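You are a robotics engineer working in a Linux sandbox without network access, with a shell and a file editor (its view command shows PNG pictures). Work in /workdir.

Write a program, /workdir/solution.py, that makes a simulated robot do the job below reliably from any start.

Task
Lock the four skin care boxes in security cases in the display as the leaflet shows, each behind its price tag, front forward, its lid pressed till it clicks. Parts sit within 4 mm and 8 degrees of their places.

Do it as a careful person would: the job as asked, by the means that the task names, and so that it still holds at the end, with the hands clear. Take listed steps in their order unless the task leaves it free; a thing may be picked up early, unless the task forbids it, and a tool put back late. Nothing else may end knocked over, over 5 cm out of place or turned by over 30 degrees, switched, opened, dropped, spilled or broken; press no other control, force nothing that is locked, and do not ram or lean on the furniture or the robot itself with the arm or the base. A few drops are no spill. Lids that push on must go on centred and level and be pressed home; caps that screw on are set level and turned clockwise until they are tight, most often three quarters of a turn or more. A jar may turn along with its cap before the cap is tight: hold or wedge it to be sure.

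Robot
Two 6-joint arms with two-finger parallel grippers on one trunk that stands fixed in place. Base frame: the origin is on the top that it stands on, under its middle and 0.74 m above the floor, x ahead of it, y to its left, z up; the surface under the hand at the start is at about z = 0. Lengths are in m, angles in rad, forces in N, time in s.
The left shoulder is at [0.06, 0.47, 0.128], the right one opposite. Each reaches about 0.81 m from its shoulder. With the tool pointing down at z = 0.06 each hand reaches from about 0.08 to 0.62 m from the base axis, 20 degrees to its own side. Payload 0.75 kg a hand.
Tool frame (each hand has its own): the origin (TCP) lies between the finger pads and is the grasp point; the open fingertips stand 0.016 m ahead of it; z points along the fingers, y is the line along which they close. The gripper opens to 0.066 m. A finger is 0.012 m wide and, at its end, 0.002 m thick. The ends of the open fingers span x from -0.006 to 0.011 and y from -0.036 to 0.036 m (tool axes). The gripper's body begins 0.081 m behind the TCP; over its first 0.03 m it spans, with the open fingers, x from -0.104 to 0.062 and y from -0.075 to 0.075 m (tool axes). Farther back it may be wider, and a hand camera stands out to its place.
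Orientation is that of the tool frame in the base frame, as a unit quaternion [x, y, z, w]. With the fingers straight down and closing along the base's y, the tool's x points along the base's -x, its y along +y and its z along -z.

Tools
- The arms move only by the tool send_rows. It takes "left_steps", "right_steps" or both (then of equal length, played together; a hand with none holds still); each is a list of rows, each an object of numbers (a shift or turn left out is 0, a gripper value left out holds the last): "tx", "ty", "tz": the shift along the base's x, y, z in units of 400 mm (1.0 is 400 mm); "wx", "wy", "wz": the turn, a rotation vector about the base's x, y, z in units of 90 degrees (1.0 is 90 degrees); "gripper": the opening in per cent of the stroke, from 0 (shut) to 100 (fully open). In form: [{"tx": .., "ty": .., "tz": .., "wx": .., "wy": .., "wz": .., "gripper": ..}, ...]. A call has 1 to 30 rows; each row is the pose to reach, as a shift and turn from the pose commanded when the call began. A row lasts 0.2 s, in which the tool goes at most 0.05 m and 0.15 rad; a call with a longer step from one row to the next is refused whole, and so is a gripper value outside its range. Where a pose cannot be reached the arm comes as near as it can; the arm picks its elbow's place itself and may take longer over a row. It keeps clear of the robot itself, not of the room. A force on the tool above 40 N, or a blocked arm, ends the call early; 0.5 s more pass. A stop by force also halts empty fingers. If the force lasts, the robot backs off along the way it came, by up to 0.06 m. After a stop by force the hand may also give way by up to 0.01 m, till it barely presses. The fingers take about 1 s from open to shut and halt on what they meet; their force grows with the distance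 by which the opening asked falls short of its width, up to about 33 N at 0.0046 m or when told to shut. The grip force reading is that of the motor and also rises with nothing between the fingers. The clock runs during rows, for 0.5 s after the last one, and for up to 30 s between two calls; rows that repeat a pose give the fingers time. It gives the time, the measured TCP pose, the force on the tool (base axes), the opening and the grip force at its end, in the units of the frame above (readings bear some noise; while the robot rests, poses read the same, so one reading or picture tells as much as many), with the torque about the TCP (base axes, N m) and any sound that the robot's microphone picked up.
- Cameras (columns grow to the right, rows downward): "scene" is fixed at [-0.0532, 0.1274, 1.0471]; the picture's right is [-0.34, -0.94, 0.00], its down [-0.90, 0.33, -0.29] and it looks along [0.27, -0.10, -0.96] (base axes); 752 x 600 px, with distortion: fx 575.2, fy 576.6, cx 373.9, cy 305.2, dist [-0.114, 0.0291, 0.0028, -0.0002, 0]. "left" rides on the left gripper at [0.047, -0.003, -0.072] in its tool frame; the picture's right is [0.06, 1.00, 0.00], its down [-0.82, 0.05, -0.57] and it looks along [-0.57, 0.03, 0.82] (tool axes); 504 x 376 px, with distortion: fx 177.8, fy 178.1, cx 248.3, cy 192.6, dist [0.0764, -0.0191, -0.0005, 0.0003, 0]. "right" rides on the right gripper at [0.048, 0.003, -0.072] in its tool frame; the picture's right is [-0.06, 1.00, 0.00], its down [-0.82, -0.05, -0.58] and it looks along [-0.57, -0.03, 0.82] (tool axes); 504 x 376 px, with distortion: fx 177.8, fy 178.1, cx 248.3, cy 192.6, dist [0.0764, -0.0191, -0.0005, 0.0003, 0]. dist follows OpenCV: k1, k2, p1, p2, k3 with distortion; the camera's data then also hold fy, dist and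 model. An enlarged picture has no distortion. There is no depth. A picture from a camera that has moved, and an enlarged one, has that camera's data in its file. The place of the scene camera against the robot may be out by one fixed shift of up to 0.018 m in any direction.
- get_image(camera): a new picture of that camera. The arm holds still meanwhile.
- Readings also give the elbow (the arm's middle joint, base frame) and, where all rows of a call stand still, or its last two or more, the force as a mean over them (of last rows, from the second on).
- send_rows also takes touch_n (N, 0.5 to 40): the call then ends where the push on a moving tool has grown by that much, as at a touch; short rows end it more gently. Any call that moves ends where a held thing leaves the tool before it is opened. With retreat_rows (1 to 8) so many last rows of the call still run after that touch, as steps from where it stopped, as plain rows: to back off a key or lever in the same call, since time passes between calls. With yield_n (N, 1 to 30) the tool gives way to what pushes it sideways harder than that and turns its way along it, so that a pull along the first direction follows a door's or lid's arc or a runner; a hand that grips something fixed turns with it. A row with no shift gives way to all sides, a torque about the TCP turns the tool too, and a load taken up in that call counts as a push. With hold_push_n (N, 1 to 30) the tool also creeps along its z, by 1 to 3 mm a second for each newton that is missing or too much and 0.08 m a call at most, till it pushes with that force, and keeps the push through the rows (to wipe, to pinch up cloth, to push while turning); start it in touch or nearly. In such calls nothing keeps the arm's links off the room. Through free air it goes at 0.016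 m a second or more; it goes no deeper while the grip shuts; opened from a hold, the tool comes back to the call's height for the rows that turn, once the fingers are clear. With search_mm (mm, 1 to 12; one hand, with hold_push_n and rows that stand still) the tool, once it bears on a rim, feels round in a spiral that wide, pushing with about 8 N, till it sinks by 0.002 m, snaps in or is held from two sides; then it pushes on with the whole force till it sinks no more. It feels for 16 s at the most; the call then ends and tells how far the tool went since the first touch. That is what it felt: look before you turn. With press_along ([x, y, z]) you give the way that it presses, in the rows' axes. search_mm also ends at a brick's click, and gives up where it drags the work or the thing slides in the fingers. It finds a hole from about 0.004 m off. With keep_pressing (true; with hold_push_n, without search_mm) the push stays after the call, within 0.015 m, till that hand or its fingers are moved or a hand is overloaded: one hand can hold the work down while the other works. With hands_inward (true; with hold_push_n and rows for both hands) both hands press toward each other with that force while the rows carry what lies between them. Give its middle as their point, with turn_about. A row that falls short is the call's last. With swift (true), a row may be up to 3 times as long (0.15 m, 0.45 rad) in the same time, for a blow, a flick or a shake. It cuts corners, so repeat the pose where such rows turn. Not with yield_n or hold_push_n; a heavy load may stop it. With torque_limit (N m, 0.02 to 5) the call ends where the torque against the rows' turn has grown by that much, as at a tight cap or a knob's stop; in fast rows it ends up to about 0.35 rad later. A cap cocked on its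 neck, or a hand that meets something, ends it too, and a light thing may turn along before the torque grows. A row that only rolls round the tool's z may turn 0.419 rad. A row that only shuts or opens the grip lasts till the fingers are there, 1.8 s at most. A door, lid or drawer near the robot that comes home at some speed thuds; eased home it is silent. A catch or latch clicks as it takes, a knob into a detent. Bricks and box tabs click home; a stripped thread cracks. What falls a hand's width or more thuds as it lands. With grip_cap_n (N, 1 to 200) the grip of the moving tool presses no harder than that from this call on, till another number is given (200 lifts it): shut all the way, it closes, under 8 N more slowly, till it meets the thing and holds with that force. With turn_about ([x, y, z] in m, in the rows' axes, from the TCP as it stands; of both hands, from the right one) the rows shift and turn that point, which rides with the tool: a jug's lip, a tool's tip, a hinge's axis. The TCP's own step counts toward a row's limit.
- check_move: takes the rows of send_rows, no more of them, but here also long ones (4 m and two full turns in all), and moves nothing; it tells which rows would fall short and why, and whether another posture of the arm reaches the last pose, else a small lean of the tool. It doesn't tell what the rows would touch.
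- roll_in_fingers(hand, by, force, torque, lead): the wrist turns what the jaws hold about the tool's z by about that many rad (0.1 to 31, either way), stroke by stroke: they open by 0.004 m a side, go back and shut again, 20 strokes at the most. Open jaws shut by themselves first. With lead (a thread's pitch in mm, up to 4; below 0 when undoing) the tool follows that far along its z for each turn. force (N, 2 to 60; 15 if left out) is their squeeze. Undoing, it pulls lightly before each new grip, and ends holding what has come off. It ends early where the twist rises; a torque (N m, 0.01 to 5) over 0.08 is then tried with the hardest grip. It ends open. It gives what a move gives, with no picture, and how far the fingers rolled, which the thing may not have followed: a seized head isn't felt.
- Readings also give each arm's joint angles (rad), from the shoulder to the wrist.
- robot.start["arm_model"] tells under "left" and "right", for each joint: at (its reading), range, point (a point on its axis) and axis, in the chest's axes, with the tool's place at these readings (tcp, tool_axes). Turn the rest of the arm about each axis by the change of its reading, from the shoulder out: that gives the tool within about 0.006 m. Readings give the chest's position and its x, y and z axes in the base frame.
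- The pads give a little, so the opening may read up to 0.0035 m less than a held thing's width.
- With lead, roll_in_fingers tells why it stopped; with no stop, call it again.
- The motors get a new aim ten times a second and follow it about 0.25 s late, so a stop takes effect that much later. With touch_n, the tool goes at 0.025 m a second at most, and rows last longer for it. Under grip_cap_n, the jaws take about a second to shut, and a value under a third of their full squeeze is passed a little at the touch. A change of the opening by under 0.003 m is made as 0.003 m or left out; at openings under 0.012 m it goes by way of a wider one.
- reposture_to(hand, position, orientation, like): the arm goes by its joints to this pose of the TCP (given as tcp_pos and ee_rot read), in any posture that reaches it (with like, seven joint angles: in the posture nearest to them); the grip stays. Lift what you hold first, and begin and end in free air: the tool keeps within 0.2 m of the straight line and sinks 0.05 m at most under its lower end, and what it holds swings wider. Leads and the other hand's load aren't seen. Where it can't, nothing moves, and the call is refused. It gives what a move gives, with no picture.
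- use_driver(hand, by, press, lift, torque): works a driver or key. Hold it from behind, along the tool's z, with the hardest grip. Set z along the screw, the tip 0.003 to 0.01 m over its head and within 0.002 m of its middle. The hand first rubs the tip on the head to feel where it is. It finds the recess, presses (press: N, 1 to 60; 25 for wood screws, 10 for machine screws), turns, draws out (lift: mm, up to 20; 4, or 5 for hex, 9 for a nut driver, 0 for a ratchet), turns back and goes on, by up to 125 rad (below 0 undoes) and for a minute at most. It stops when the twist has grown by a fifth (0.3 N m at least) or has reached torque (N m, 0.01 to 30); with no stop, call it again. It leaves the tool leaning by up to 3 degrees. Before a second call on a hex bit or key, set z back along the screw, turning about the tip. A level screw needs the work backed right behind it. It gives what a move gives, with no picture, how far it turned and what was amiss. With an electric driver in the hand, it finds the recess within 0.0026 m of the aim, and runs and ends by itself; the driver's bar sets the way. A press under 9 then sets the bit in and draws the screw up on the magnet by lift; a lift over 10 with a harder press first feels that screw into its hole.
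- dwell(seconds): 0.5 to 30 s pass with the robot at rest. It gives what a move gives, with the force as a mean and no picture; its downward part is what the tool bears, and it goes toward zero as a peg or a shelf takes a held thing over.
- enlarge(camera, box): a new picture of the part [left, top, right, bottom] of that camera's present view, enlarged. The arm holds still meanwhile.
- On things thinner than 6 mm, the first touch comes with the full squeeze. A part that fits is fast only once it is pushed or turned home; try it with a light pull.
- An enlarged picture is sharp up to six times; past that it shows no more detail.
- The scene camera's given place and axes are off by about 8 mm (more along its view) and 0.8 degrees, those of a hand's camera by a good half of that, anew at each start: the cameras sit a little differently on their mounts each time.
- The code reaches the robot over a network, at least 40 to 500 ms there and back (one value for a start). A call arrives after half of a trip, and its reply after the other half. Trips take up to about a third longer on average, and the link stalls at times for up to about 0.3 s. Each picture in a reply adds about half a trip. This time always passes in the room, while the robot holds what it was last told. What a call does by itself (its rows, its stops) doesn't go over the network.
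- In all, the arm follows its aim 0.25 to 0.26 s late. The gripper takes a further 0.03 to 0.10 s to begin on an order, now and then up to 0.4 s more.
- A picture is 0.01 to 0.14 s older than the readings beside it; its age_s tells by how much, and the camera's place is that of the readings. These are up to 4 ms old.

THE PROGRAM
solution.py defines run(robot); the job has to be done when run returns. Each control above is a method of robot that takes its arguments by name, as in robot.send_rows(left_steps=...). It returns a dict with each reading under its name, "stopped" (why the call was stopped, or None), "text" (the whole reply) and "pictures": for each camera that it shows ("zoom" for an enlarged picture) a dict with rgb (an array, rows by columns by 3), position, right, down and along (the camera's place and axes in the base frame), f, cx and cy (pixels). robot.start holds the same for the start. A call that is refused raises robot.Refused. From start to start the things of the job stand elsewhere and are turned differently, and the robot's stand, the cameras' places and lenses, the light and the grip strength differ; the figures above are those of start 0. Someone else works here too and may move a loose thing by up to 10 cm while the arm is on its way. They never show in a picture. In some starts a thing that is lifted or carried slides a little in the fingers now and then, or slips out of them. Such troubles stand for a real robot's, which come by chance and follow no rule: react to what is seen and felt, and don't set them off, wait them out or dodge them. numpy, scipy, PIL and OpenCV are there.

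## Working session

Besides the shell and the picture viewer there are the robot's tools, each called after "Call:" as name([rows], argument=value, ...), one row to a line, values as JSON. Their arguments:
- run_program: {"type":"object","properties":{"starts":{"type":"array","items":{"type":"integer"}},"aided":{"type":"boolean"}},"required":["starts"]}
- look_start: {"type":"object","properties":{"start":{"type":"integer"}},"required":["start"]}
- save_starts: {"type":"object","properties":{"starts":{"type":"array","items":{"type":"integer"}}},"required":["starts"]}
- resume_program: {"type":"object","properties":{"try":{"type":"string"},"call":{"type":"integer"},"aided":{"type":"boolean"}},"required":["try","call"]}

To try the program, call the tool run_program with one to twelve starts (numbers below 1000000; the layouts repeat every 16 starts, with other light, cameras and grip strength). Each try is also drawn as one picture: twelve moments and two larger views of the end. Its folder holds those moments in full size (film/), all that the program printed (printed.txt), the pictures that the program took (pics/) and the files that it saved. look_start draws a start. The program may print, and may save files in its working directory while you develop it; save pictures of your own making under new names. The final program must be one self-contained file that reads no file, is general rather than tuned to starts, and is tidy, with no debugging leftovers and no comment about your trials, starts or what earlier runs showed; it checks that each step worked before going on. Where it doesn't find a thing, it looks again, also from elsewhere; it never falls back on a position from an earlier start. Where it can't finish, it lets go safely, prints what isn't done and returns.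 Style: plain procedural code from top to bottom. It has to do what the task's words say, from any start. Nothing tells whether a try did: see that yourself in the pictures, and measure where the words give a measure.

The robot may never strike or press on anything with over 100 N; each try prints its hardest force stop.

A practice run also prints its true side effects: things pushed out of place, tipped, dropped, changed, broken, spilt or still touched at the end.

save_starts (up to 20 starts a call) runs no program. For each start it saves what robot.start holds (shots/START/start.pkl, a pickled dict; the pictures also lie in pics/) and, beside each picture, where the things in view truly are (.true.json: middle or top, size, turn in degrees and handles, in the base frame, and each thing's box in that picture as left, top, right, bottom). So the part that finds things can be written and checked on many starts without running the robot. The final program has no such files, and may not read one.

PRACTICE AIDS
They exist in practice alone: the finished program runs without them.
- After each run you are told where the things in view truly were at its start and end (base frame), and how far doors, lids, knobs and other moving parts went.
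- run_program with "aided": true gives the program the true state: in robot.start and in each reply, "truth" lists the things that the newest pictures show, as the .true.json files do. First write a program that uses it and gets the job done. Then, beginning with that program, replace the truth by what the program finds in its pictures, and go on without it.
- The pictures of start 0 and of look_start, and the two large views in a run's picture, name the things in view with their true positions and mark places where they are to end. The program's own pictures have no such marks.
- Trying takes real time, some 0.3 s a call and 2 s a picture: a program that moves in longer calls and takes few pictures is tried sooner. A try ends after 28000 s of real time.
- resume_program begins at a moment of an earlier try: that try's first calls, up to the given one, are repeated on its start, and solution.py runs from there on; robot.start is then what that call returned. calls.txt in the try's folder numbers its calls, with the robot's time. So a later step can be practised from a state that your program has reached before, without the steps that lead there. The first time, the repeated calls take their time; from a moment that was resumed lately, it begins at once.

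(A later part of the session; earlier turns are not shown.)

View /workdir/view/f1.png

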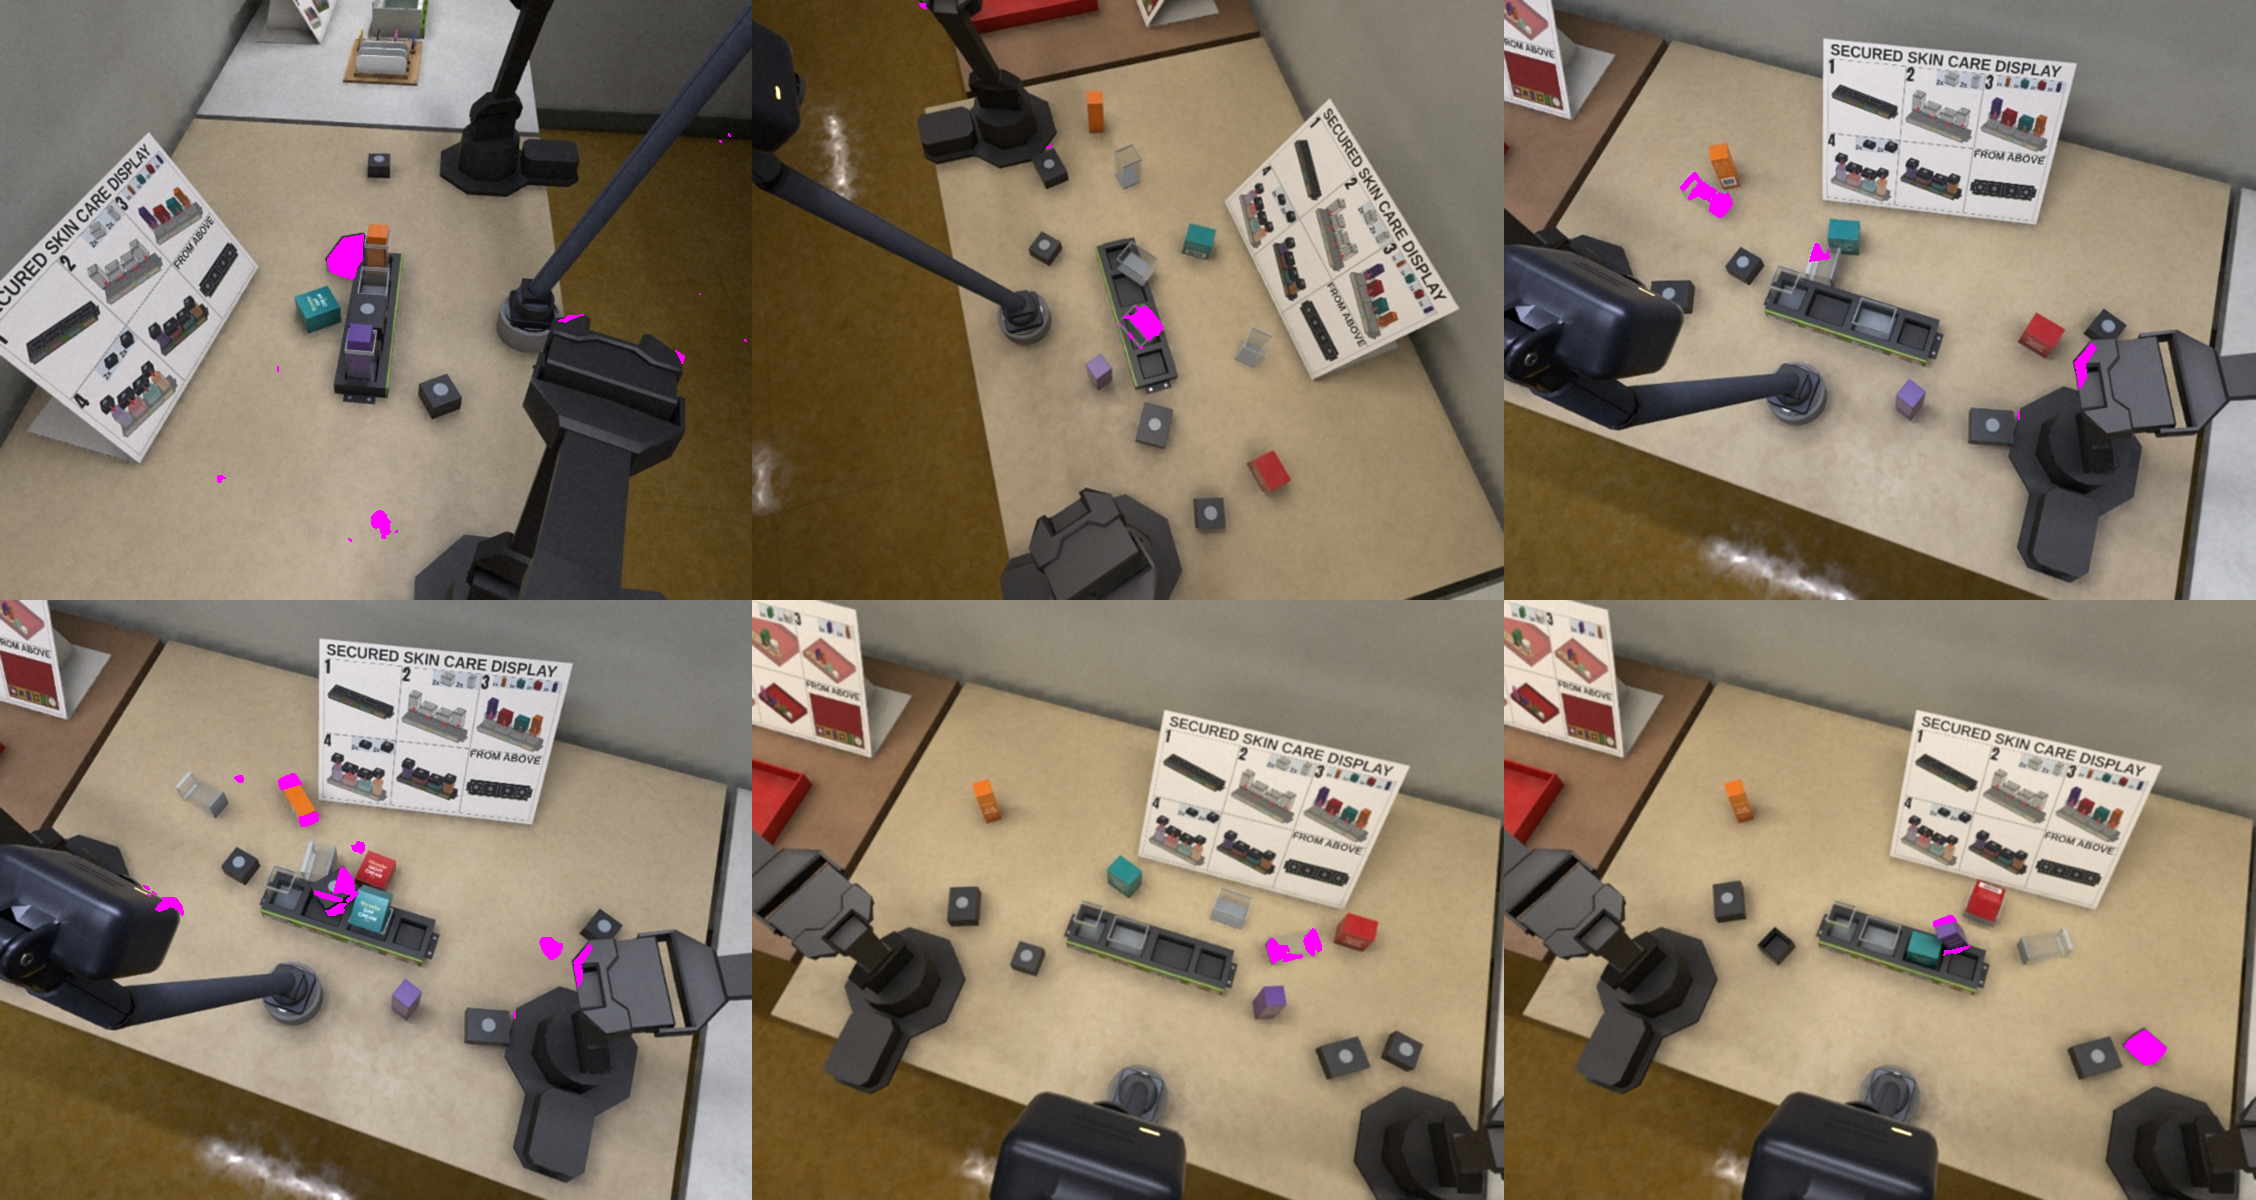

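```bash
cd /workdir && wc -l src/*.py && cat src/00_head.py src/10_models.py src/20_vision.py
```

```text
   83 src/00_head.py
  138 src/10_models.py
  238 src/20_vision.py
  194 src/25_search.py
  112 src/27_fallen.py
   52 src/30_arm.py
   85 src/35_motion.py
  197 src/40_eyes.py
  287 src/50_plan.py
  202 src/60_act.py
  100 src/70_find.py
   84 src/90_main.py
 1772 total
"""Lock four skin care boxes in security cases in a display.

Order of work, as on the leaflet: cases into the pockets, boxes into the cases, lids pressed on.
Places come from fitting edge models of the parts to the pictures.  The scene camera finds
the parts; the hand camera then measures the hand, the held part and its place before every grip
and every insertion.
"""
import itertools

import cv2
import numpy as np
from scipy.spatial.transform import Rotation

MM = 0.001
DEG = np.pi / 180
HANDS = ("left", "right")
UP = np.array([0.0, 0.0, 1.0])
STROKE = 0.066
SHOULDER = {"left": np.array([0.06, 0.47, 0.128]), "right": np.array([0.06, -0.47, 0.128])}


class Trouble(Exception):
    """A step did not work."""


# ---------------------------------------------------------------- poses

def rot_x(a):
    c, s = np.cos(a), np.sin(a)
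    return np.array([[1.0, 0, 0], [0, c, -s], [0, s, c]])


def rot_y(a):
    c, s = np.cos(a), np.sin(a)
    return np.array([[c, 0, s], [0, 1.0, 0], [-s, 0, c]])


def rot_z(a):
    c, s = np.cos(a), np.sin(a)
    return np.array([[c, -s, 0], [s, c, 0], [0, 0, 1.0]])


def pose(p=(0, 0, 0), R=np.eye(3)):
    T = np.eye(4)
    T[:3, :3] = R
    T[:3, 3] = p
    return T


def inverse(T):
    return pose(-T[:3, :3].T @ T[:3, 3], T[:3, :3].T)


def place(T, points):
    return np.asarray(points) @ T[:3, :3].T + T[:3, 3]


def shifted(T, by):
    return pose(T[:3, 3] + by, T[:3, :3])


def nudged(T, d):
    """T shifted by d[:3] and turned about its own origin by the rotation vector d[3:]."""
    return pose(T[:3, 3] + d[:3], cv2.Rodrigues(np.array(d[3:], float))[0] @ T[:3, :3])


def offset(A, B):
    """The nudge that takes B to A."""
    return np.r_[A[:3, 3] - B[:3, 3], Rotation.from_matrix(A[:3, :3] @ B[:3, :3].T).as_rotvec()]


def spread(shift_mm, turn_deg):
    """Covariance of a nudge from its standard deviations."""
    return np.diag(np.r_[np.ones(3) * shift_mm * MM, np.ones(3) * turn_deg * DEG] ** 2)


def norm(v):
    return np.linalg.norm(v, axis=-1)


def unit(v):
    return v / (norm(v)[..., None] + 1e-12)


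# ---------------------------------------------------------------- shapes of the things
# A thing's frame lies in the middle of its bounding box, z up, its front towards -y.

SIZE = {name: np.array(size) * MM for name, size in {
    "tall case": (42, 42, 86), "wide case": (64, 48, 50),
    "tall lid": (48, 48, 34), "wide lid": (70, 54, 34),
    "serum": (34, 34, 98), "night cream": (56, 40, 62),
    "day cream": (56, 40, 62), "sun fluid": (34, 34, 98),
    "display": (305, 80.2, 26), "leaflet": (420.5, 300.7, 3)}.items()}
BOXES = ("serum", "night cream", "day cream", "sun fluid")
CASE_FLOOR, CASE_WALL, CASE_BAND, LID_KNOB, POCKET_FLOOR = np.array([3, 1.3, 7, 3, 8]) * MM
# The display's pockets from the robot's left to its right: place along the display, size, box.
POCKETS = ((-117.4 * MM, "tall", "serum"), (-44.15 * MM, "wide", "night cream"),
           (44.15 * MM, "wide", "day cream"), (117.4 * MM, "tall", "sun fluid"))
# A finger's outline as its hand's camera sees it, in tool axes, with y counted from its pad.
FINGER = np.array([(-25.2, 6.5, -50.1), (-2.2, 0.4, 16.9), (8.5, 0.1, 15.1), (19.2, 22.5, -36.7)]) * MM

# The middle of the pads in tool axes.
PAD = np.array([3, 0, 8]) * MM

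# Weights on red, green and blue under which a material stands out from what lies round it.
LIGHT = np.array([0.33, 0.34, 0.33])
CLEAR = np.array([-0.9, 0.0, 1.5])
RIM = np.array([-0.35, 0.2, 1.0])
GREEN = np.array([-0.3, 1.0, -0.7])
TINT = {"serum": np.array([-0.1, -0.9, 0.8]), "night cream": np.array([0.5, -0.9, -0.1]),
        "day cream": np.array([-1.0, 0.3, 0.4]), "sun fluid": np.array([0.8, -0.3, -0.8])}


def edge(a, b, inward, normal, other, outline, crease=(0, 0, 0), width=0.0):
    """An edge of the face with this normal; other is the normal of the face beyond it.

    outline and crease weigh the colours where that other face is turned away and where it is seen.
    With a width, it is a thin line and not a step.
    """
    return np.r_[a, b, inward, normal, other, outline, crease, width]


def block_edges(middle, size, colour):
    edges = []
    for i, j in itertools.permutations(range(3), 2):
        ei, ej, ek = np.eye(3)[[i, j, 3 - i - j]]
        for si, sj in itertools.product((-1, 1), repeat=2):
            m = middle + (si * ei + sj * ej) * size / 2
            edges.append(edge(m - ek * size / 2, m + ek * size / 2, -sj * ej, si * ei, sj * ej, colour, LIGHT))
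    return edges


def outline_edges(corners, colour, normal=UP, width=0.0):
    middle = np.mean(corners, axis=0)
    return [edge(a, b, unit(middle - (a + b) / 2), normal, -normal, colour, width=width)
            for a, b in zip(corners, np.roll(corners, 1, axis=0))]


def rectangle(x, y, z, half_x, half_y):
    return np.array([[x + i * half_x, y + j * half_y, z] for i, j in ((-1, -1), (1, -1), (1, 1), (-1, 1))])


def circle(x, y, z, radius, n):
    a = np.arange(n) * 2 * np.pi / n
    radius = radius / np.cos(np.pi / n)
    return np.c_[x + radius * np.cos(a), y + radius * np.sin(a), np.full(n, z)]


def finger_outline(side, opening):
    return (FINGER + [0, opening / 2, 0]) * [1, side, 1]


def shape_from(edges, blocks):
    """A shape: samples every few millimetres along its edges, and its opaque blocks (middle, size)."""
    edges = np.array(edges)
    count = np.maximum(1, (norm(edges[:, 3:6] - edges[:, :3]) - 2 * MM) // (4 * MM)).astype(int)
    number = np.repeat(np.arange(len(edges)), count)
    e = edges[number]
    share = np.concatenate([(np.arange(n) + 1.0) / (n + 1) for n in count])[:, None]
    return dict(point=e[:, :3] + share * (e[:, 3:6] - e[:, :3]), along=unit(e[:, 3:6] - e[:, :3]),
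                inward=e[:, 6:9], normal=e[:, 9:12], other=e[:, 12:15], outline=e[:, 15:18],
                crease=e[:, 18:21], width=e[:, 21], number=number, blocks=blocks)


def build_shape(kind):
    size = SIZE[kind]
    top = size[2] / 2
    if kind in BOXES:
        blocks = [(np.zeros(3), size)]
        edges = block_edges(*blocks[0], TINT[kind])
    elif kind.endswith("lid"):
        blocks = [(-UP * LID_KNOB / 2, size - UP * LID_KNOB)]
        edges = block_edges(*blocks[0], -LIGHT) + outline_edges(circle(0, 0, top, 11 * MM, 20), LIGHT)
    elif kind.endswith("case"):
        blocks = [(UP * (CASE_FLOOR / 2 - top), np.r_[size[:2], CASE_FLOOR])]
        edges = block_edges(*blocks[0], CLEAR)
        edges += outline_edges(rectangle(0, 0, top, *(size[:2] / 2 - 0.2 * MM)), RIM, width=1.3 * MM)
    elif kind == "leaflet":
        blocks = [(np.zeros(3), size)]
        edges = outline_edges(rectangle(0, 0, top, *size[:2] / 2), LIGHT)
    else:
        rail = np.array([size[0], 3.75 * MM, 27.3 * MM])
        blocks = [(np.zeros(3), size), (np.array([0, -size[1] - rail[1], rail[2] - size[2]]) / 2, rail)]
        edges = block_edges(*blocks[0], -LIGHT) + block_edges(*blocks[1], GREEN)
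        for x, form, _ in POCKETS:
            edges += outline_edges(rectangle(x, 0, top, *(SIZE[form + " case"][:2] / 2 + 4.25 * MM)), -LIGHT)
        tab = np.array([14, 49.6, 2]) * MM
        for side in (-1, 1):
            edges += block_edges(np.array([side * (size[0] + tab[0]), 0, tab[2] - size[2]]) / 2, tab, -LIGHT)
    return shape_from(edges, blocks)


def side_on_case(kind):
    """A case that doesn't stand shows its floor, the band round its mouth and, faintly, its walls."""
    size, blocks = SIZE[kind], SHAPE[kind]["blocks"]
    edges = block_edges(*blocks[0], CLEAR) + [e for e in block_edges(np.zeros(3), size, CLEAR) if e[2] != e[5]]
    for i, side in itertools.product((0, 1), (-1, 1)):
        across = np.eye(3)[i]
        band = np.r_[size[:2], CASE_BAND] * (1 - across) + across * CASE_WALL
        middle = UP * (size[2] - CASE_BAND) / 2 + side * across * (size - CASE_WALL) / 2
        edges += [e for e in block_edges(middle, band, CLEAR) if e[1 - i] != e[4 - i]]
    return shape_from(edges, blocks)


def upright(T):
    return T[2, 2] > 0.9


def shape_of(thing, eye):
    """The shape that tells a thing best from this point of view."""
    T = thing["pose"]
    side_on = thing["kind"].endswith("case") and thing.get("tumbled") and unit(eye - T[:3, 3]) @ T[:3, 2] < 0.75
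    return SHAPE[thing["kind"] + " side on" * bool(side_on)]


SHAPE = {kind: build_shape(kind) for kind in SIZE}
SHAPE.update({kind + " side on": side_on_case(kind) for kind in ("tall case", "wide case")})
SHAPE["fingers"] = shape_from([e for side in (-1, 1) for e in outline_edges(finger_outline(side, STROKE), -LIGHT, -UP)[1:]], [])
# The front and inner edges of the two plates on which the arms stand, in the base frame.
SHAPE["plates"] = shape_from([e for side in (-1, 1) for e in outline_edges(
    (circle(0, 0, 5 * MM, 102.3 * MM, 8) @ rot_z(112.5 * DEG) + SHOULDER["left"] * [1, 1, 0]) * [1, side, 1], -LIGHT)[1:5]], [])

# ---------------------------------------------------------------- fitting shapes to pictures

def prepare(raw):
    """A picture without distortion, with its camera's given pose."""
    rgb = raw["rgb"].astype(np.float32)
    h, w = rgb.shape[:2]
    free = np.ones((h, w), np.uint8)
    if "dist" in raw:
        given = np.array([[raw["f"], 0, raw["cx"]], [0, raw["fy"], raw["cy"]], [0, 0, 1]])
        plain = np.array([[raw["f"], 0, raw["cx"]], [0, raw["f"], raw["cy"]], [0, 0, 1]])
        u, v = cv2.initUndistortRectifyMap(given, np.array(raw["dist"], float), None, plain, (w, h), cv2.CV_32FC1)
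        rgb = cv2.remap(rgb, u, v, cv2.INTER_CUBIC, borderMode=cv2.BORDER_REPLICATE)
        free = ((u >= 0) & (u <= w - 1) & (v >= 0) & (v <= h - 1)).astype(np.uint8)
    free = cv2.erode(free, np.ones((5, 5), np.uint8), borderValue=0)
    axes = Rotation.from_matrix(np.c_[raw["right"], raw["down"], raw["along"]]).as_matrix()
    return dict(rgb=cv2.GaussianBlur(rgb, (0, 0), 0.6), free=free, f=raw["f"], barrel=raw.get("dist", [0, 0])[:2],
                centre=np.array([raw["cx"], raw["cy"]]), given=pose(raw["position"], axes))


def project(picture, camera, points):
    """Pixels and depths of points."""
    local = (np.asarray(points) - camera[:3, 3]) @ camera[:3, :3]
    depth = np.maximum(local[..., 2], 1e-3)
    return picture["centre"] + picture["f"] * local[..., :2] / depth[..., None], depth


def pixels_at(image, uv):
    flat = uv.reshape(len(uv), -1, 2).astype(np.float32)
    values = cv2.remap(image, flat, None, cv2.INTER_LINEAR, borderMode=cv2.BORDER_REPLICATE)
    return values.reshape(uv.shape[:-1] + image.shape[2:])


def in_view(picture, uv):
    h, w = picture["free"].shape
    at = np.clip(np.rint(uv), 0, [w - 1, h - 1]).astype(int)
    return picture["free"][at[..., 1], at[..., 0]] > 0


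def solid_blocks(things):
    return [(thing["pose"] @ pose(middle), size) for thing in things for middle, size in SHAPE[thing["kind"]]["blocks"]]


def hidden(eye, points, blocks, margin=-0.3 * MM):
    """Which points have one of the blocks between them and the eye."""
    result = np.zeros(len(points), bool)
    for T, size in blocks:
        start = (eye - T[:3, 3]) @ T[:3, :3]
        way = (points - eye) @ T[:3, :3] + 1e-12
        a, b = (-size / 2 - margin - start) / way, (size / 2 + margin - start) / way
        enter, leave = np.minimum(a, b).max(axis=1), np.maximum(a, b).min(axis=1)
        result |= (enter < leave) & (leave > 0) & (enter < 1)
    return result


def visible_edges(picture, camera, thing, others=()):
    """The edge samples of a thing that the picture should show."""
    T, eye = thing["pose"], camera[:3, 3]
    shape = shape_of(thing, eye)
    sight = unit(place(inverse(T), eye) - shape["point"])
    facing, beyond = (shape["normal"] * sight).sum(1), (shape["other"] * sight).sum(1)
    higher = (shape["normal"] - shape["other"]) @ T[2, :3] > 0.7
    keep = np.flatnonzero((facing > 0) & ((beyond <= 0) | (higher & (beyond > 0.1))))
    points = place(T, shape["point"][keep])
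    uv, depth = project(picture, camera, points)
    good = in_view(picture, uv) & (depth > 0.02)
    if good.any():
        good[good] = ~(hidden(eye, points[good], solid_blocks([thing]))
                       | hidden(eye, points[good], solid_blocks(o for o in others if o is not thing), 0.5 * MM))
    keep, points, uv, depth = keep[good], points[good], uv[good], depth[good]
    run = project(picture, camera, points + MM * shape["along"][keep] @ T[:3, :3].T)[0] - uv
    across = unit(run)[:, ::-1] * [-1, 1]
    inward = project(picture, camera, points + MM * shape["inward"][keep] @ T[:3, :3].T)[0] - uv
    reach = (across * inward).sum(1)
    return dict(point=shape["point"][keep], uv=uv, depth=depth, run=run, across=across * np.where(reach < 0, -1, 1)[:, None],
                colour=np.where(beyond[keep, None] <= 0, shape["outline"][keep], shape["crease"][keep]),
                width=shape["width"][keep] / MM * np.abs(reach), line=shape["width"][keep] > 0,
                sure=beyond[keep] <= 0, number=shape["number"][keep], weight=np.clip(norm(run) * 4 / 5, 0, 1))


def edge_response(picture, edges, reach):
    """How well each sample's edge shows at whole pixels from -reach to reach across it."""
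    gap = np.where(edges["line"], np.clip(np.rint(edges["width"] / 2 + 1.3), 2, 6), 1).astype(int)
    pad = int(gap.max())
    steps = np.arange(-reach - pad, reach + pad + 1)
    run = unit(edges["run"]) * np.clip(norm(edges["run"]) * 0.8, 0.8, 3)[:, None]
    uv = (edges["uv"][:, None, None] + steps[:, None, None] * edges["across"][:, None, None]
          + np.arange(-2, 3)[:, None] * run[:, None, None])
    profile = np.einsum("nstc,nc->ns", pixels_at(picture["rgb"], uv), edges["colour"]) / 5
    at = np.arange(pad, pad + 2 * reach + 1)
    inner = np.take_along_axis(profile, at + gap[:, None], axis=1)
    outer = np.take_along_axis(profile, at - gap[:, None], axis=1)
    ridge = 1.5 * (profile[:, at] - 0.65 * np.maximum(inner, outer) - 0.35 * np.minimum(inner, outer))
    response = np.where(edges["line"][:, None], ridge, inner - outer)
    return response * in_view(picture, uv[:, at, 2])


def edge_points(picture, edges, reach):
    """For each sample, the best edge within reach: its distance in pixels and how far to trust it."""
    response = edge_response(picture, edges, reach + 1)
    before, middle, after = response[:, :-2], response[:, 1:-1], response[:, 2:]
    steps = np.arange(-reach, reach + 1)
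    merit = np.sqrt(np.maximum(middle, 0)) * np.exp(-0.7 * (steps / reach) ** 2)
    merit *= (middle >= before) & (middle > after) & (before != 0) & (after != 0)
    best = merit.argmax(axis=1)
    rows = np.arange(len(best))
    a, b, c = before[rows, best], middle[rows, best], after[rows, best]
    distance = steps[best] + np.clip(0.5 * (a - c) / np.minimum(a - 2 * b + c, -1e-6), -0.5, 0.5)
    return distance, np.clip((b - 2.0) / 6.0, 0, 1) * (merit[rows, best] > 0)


def pixel_gradient(picture, camera, points, across):
    """Change of each point's pixel across its edge per metre that the point moves."""
    local = (points - camera[:3, 3]) @ camera[:3, :3]
    slope = np.c_[across, -(across * local[:, :2]).sum(1) / local[:, 2]] * (picture["f"] / local[:, 2:])
    return slope @ camera[:3, :3].T


def fit(pictures, camera, things, reaches=(8, 5, 3, 2, 2), others=()):
    """Refine a camera and things on pictures of that camera.

    Each is a dict with a pose and its covariance; an optional "prior" is the pose that the covariance
    belongs to.  A thing marked "held" rides with the camera.  Refined copies come back, the things
    with "support", the share of their expected edges that was found, and "seen", the amount of them.
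    """
    bodies = [dict(body) for body in [camera] + list(things)]
    priors = [body.pop("prior", body["pose"]) for body in bodies]
    trusts = [np.linalg.inv(body["cov"]) for body in bodies]
    first = bodies[0]["pose"]
    size = 6 * len(bodies)
    for reach in reaches:
        found = []
        for k, thing in enumerate(bodies[1:], 1):
            for picture in pictures:
                edges = visible_edges(picture, bodies[0]["pose"], thing, bodies[1:] + list(others))
                if len(edges["uv"]) >= 4:
                    distance, trust = edge_points(picture, edges, reach)
                    share = np.bincount(edges["number"], edges["weight"])[edges["number"]]
                    noise = 0.3 ** 2 + (0.15 * MM * picture["f"] / edges["depth"]) ** 2
                    found.append(dict(edges, k=k, picture=picture, trust=trust, noise=noise,
                                      goal=edges["uv"] + distance[:, None] * edges["across"],
                                      worth=edges["weight"] / np.maximum(1, share / 3) / noise))
        for narrow in (1.0, 0.7, 0.5):
            H, g = np.zeros((size, size)), np.zeros(size)
            eye = bodies[0]["pose"]
            carried = eye @ inverse(first)
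            for k, body in enumerate(bodies):
                block = slice(6 * k, 6 * k + 6)
                H[block, block] += trusts[k]
                g[block] += trusts[k] @ offset(carried @ priors[k] if body.get("held") else priors[k], body["pose"])
            for m in found:
                thing = bodies[m["k"]]
                points = place(thing["pose"], m["point"])
                m["miss"] = ((m["goal"] - project(m["picture"], eye, points)[0]) * m["across"]).sum(1)
                slope = pixel_gradient(m["picture"], eye, points, m["across"])
                J = np.c_[-slope, -np.cross(points - eye[:3, 3], slope), slope, np.cross(points - thing["pose"][:3, 3], slope)]
                if thing.get("held"):
                    J[:, :6] = 0
                scale = np.maximum(0.5 * reach * narrow, 1.5 * np.sqrt(m["noise"]))
                w = m["worth"] * m["trust"] / (1 + (m["miss"] / scale) ** 2) ** 2
                at = np.r_[0:6, 6 * m["k"]:6 * m["k"] + 6]
                H[np.ix_(at, at)] += (J.T * w) @ J
                g[at] += (J.T * w) @ m["miss"]
            step = np.linalg.solve(H, g).reshape(-1, 6)
            for body, d in zip(bodies, step):
                body["pose"] = nudged(body["pose"], d)
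            for thing in bodies[1:]:
                if thing.get("held"):
                    thing["pose"] = bodies[0]["pose"] @ inverse(eye) @ thing["pose"]
    cov = np.linalg.inv(H)
    for k, body in enumerate(bodies):
        own = [m for m in found if m["k"] == k]
        body["cov"] = cov[6 * k:6 * k + 6, 6 * k:6 * k + 6]
        body["seen"] = sum(m["weight"] @ m["sure"] for m in own)
        matched = sum((m["weight"] * m["trust"]) @ (m["sure"] & (m["miss"] ** 2 < 9 * m["noise"])) for m in own)
        body["support"] = matched / max(body["seen"], 1e-6)
    return bodies[0], bodies[1:]


def best_shifts(picture, edge_sets, radius, step, count=3):
    """The shifts in pixels under which the edges match the picture best, with their scores from 0 to 1."""
    edges = {key: np.concatenate([e[key] for e in edge_sets]) for key in edge_sets[0]}
    if edges["weight"].sum() < 3:
        return []
    marks = np.linspace(0, edges["weight"].sum(), int(min(edges["weight"].sum() * 1.5, 260)) + 2)[1:-1]
    edges = {key: value[np.searchsorted(np.cumsum(edges["weight"]), marks)] for key, value in edges.items()}
    if ("soft", step) not in picture:
        picture["soft", step] = cv2.GaussianBlur(picture["rgb"], (0, 0), 0.55 * step)
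    ticks = np.arange(-int(radius / step), int(radius / step) + 1) * step
    shifts = np.stack(np.meshgrid(ticks, ticks), axis=-1)
    uv = (edges["uv"][:, None] + shifts.reshape(-1, 2)).astype(np.float32)
    gap = np.where(edges["line"], np.maximum(edges["width"] / 2 + 1.3, 1.3 * step), max(1, 0.7 * step))
    side = (gap[:, None] * edges["across"])[:, None].astype(np.float32)
    inner, middle, outer = [(pixels_at(picture["soft", step], uv + s * side) @ edges["colour"][:, :, None].astype(np.float32))[..., 0]
                            for s in (1, 0, -1)]
    response = np.where(edges["line"][:, None], 2 * (middle - 0.65 * np.maximum(inner, outer) - 0.35 * np.minimum(inner, outer)), inner - outer)
    score = np.where(in_view(picture, uv), np.tanh(np.maximum(response, -5) / 10), 0.1).mean(axis=0).reshape(len(ticks), -1)
    score = (score * (1 - 0.15 * (norm(shifts) / radius) ** 2)).astype(np.float32)
    peaks = np.argwhere(score >= cv2.dilate(score, np.ones((5, 5), np.uint8)))
    peaks = sorted(peaks, key=lambda at: -score[at[0], at[1]])[:count]
    return [(shifts[i, j], float(score[i, j])) for i, j in peaks]


def swung(picture, camera, uv, shift):
    """The camera turned so that what it shows at uv moves by shift."""
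    before, after = [unit(np.r_[at - picture["centre"], picture["f"]]) for at in (uv, uv + shift)]
    return nudged(camera, np.r_[0, 0, 0, camera[:3, :3] @ np.cross(after, before)])



def align(picture, camera, things, others, blur):
    """Fit a camera whose aim may be out by so many pixels; the best fit comes back."""
    eye = camera["pose"]
    guesses = [(0, eye)]
    if blur > 4:
        step = max(2, round(blur / 12))
        roll = 2 * np.sqrt(eye[:3, 2] @ camera["cov"][3:, 3:] @ eye[:3, 2])
        guesses = []
        for turn in np.arange(-int(roll / 0.04), int(roll / 0.04) + 1) * 0.04:
            rolled = eye @ pose(R=rot_z(turn))
            edges = [visible_edges(picture, rolled, thing, others) for thing in things if not thing.get("held")]
            for shift, score in best_shifts(picture, edges, blur, step) if edges else []:
                middle = np.concatenate([e["uv"] for e in edges]).mean(axis=0)
                guesses.append((score, swung(picture, rolled, middle, shift)))
        guesses = sorted(guesses, key=lambda guess: -guess[0])[:4] or [(0, eye)]
    fits = []
    for _, guess in guesses:
        start = [dict(thing, pose=guess @ inverse(eye) @ thing["pose"]) if thing.get("held") else thing for thing in things]
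        fits.append(fit([picture], dict(camera, pose=guess, prior=eye), start, (8, 6, 4, 3, 2, 2) if blur > 4 else (5, 3, 2, 2), others))
        if match(fits[-1][1]) > 0.75:
            break
    return max(fits, key=lambda result: match(result[1]))


def match(things):
    """The share of the expected edges of these fitted things that was found, if they are enough to go by."""
    seen = np.array([min(thing["seen"], 60) * (not thing.get("held")) for thing in things])
    return seen @ [thing["support"] for thing in things] / max(seen.sum(), 14)
```

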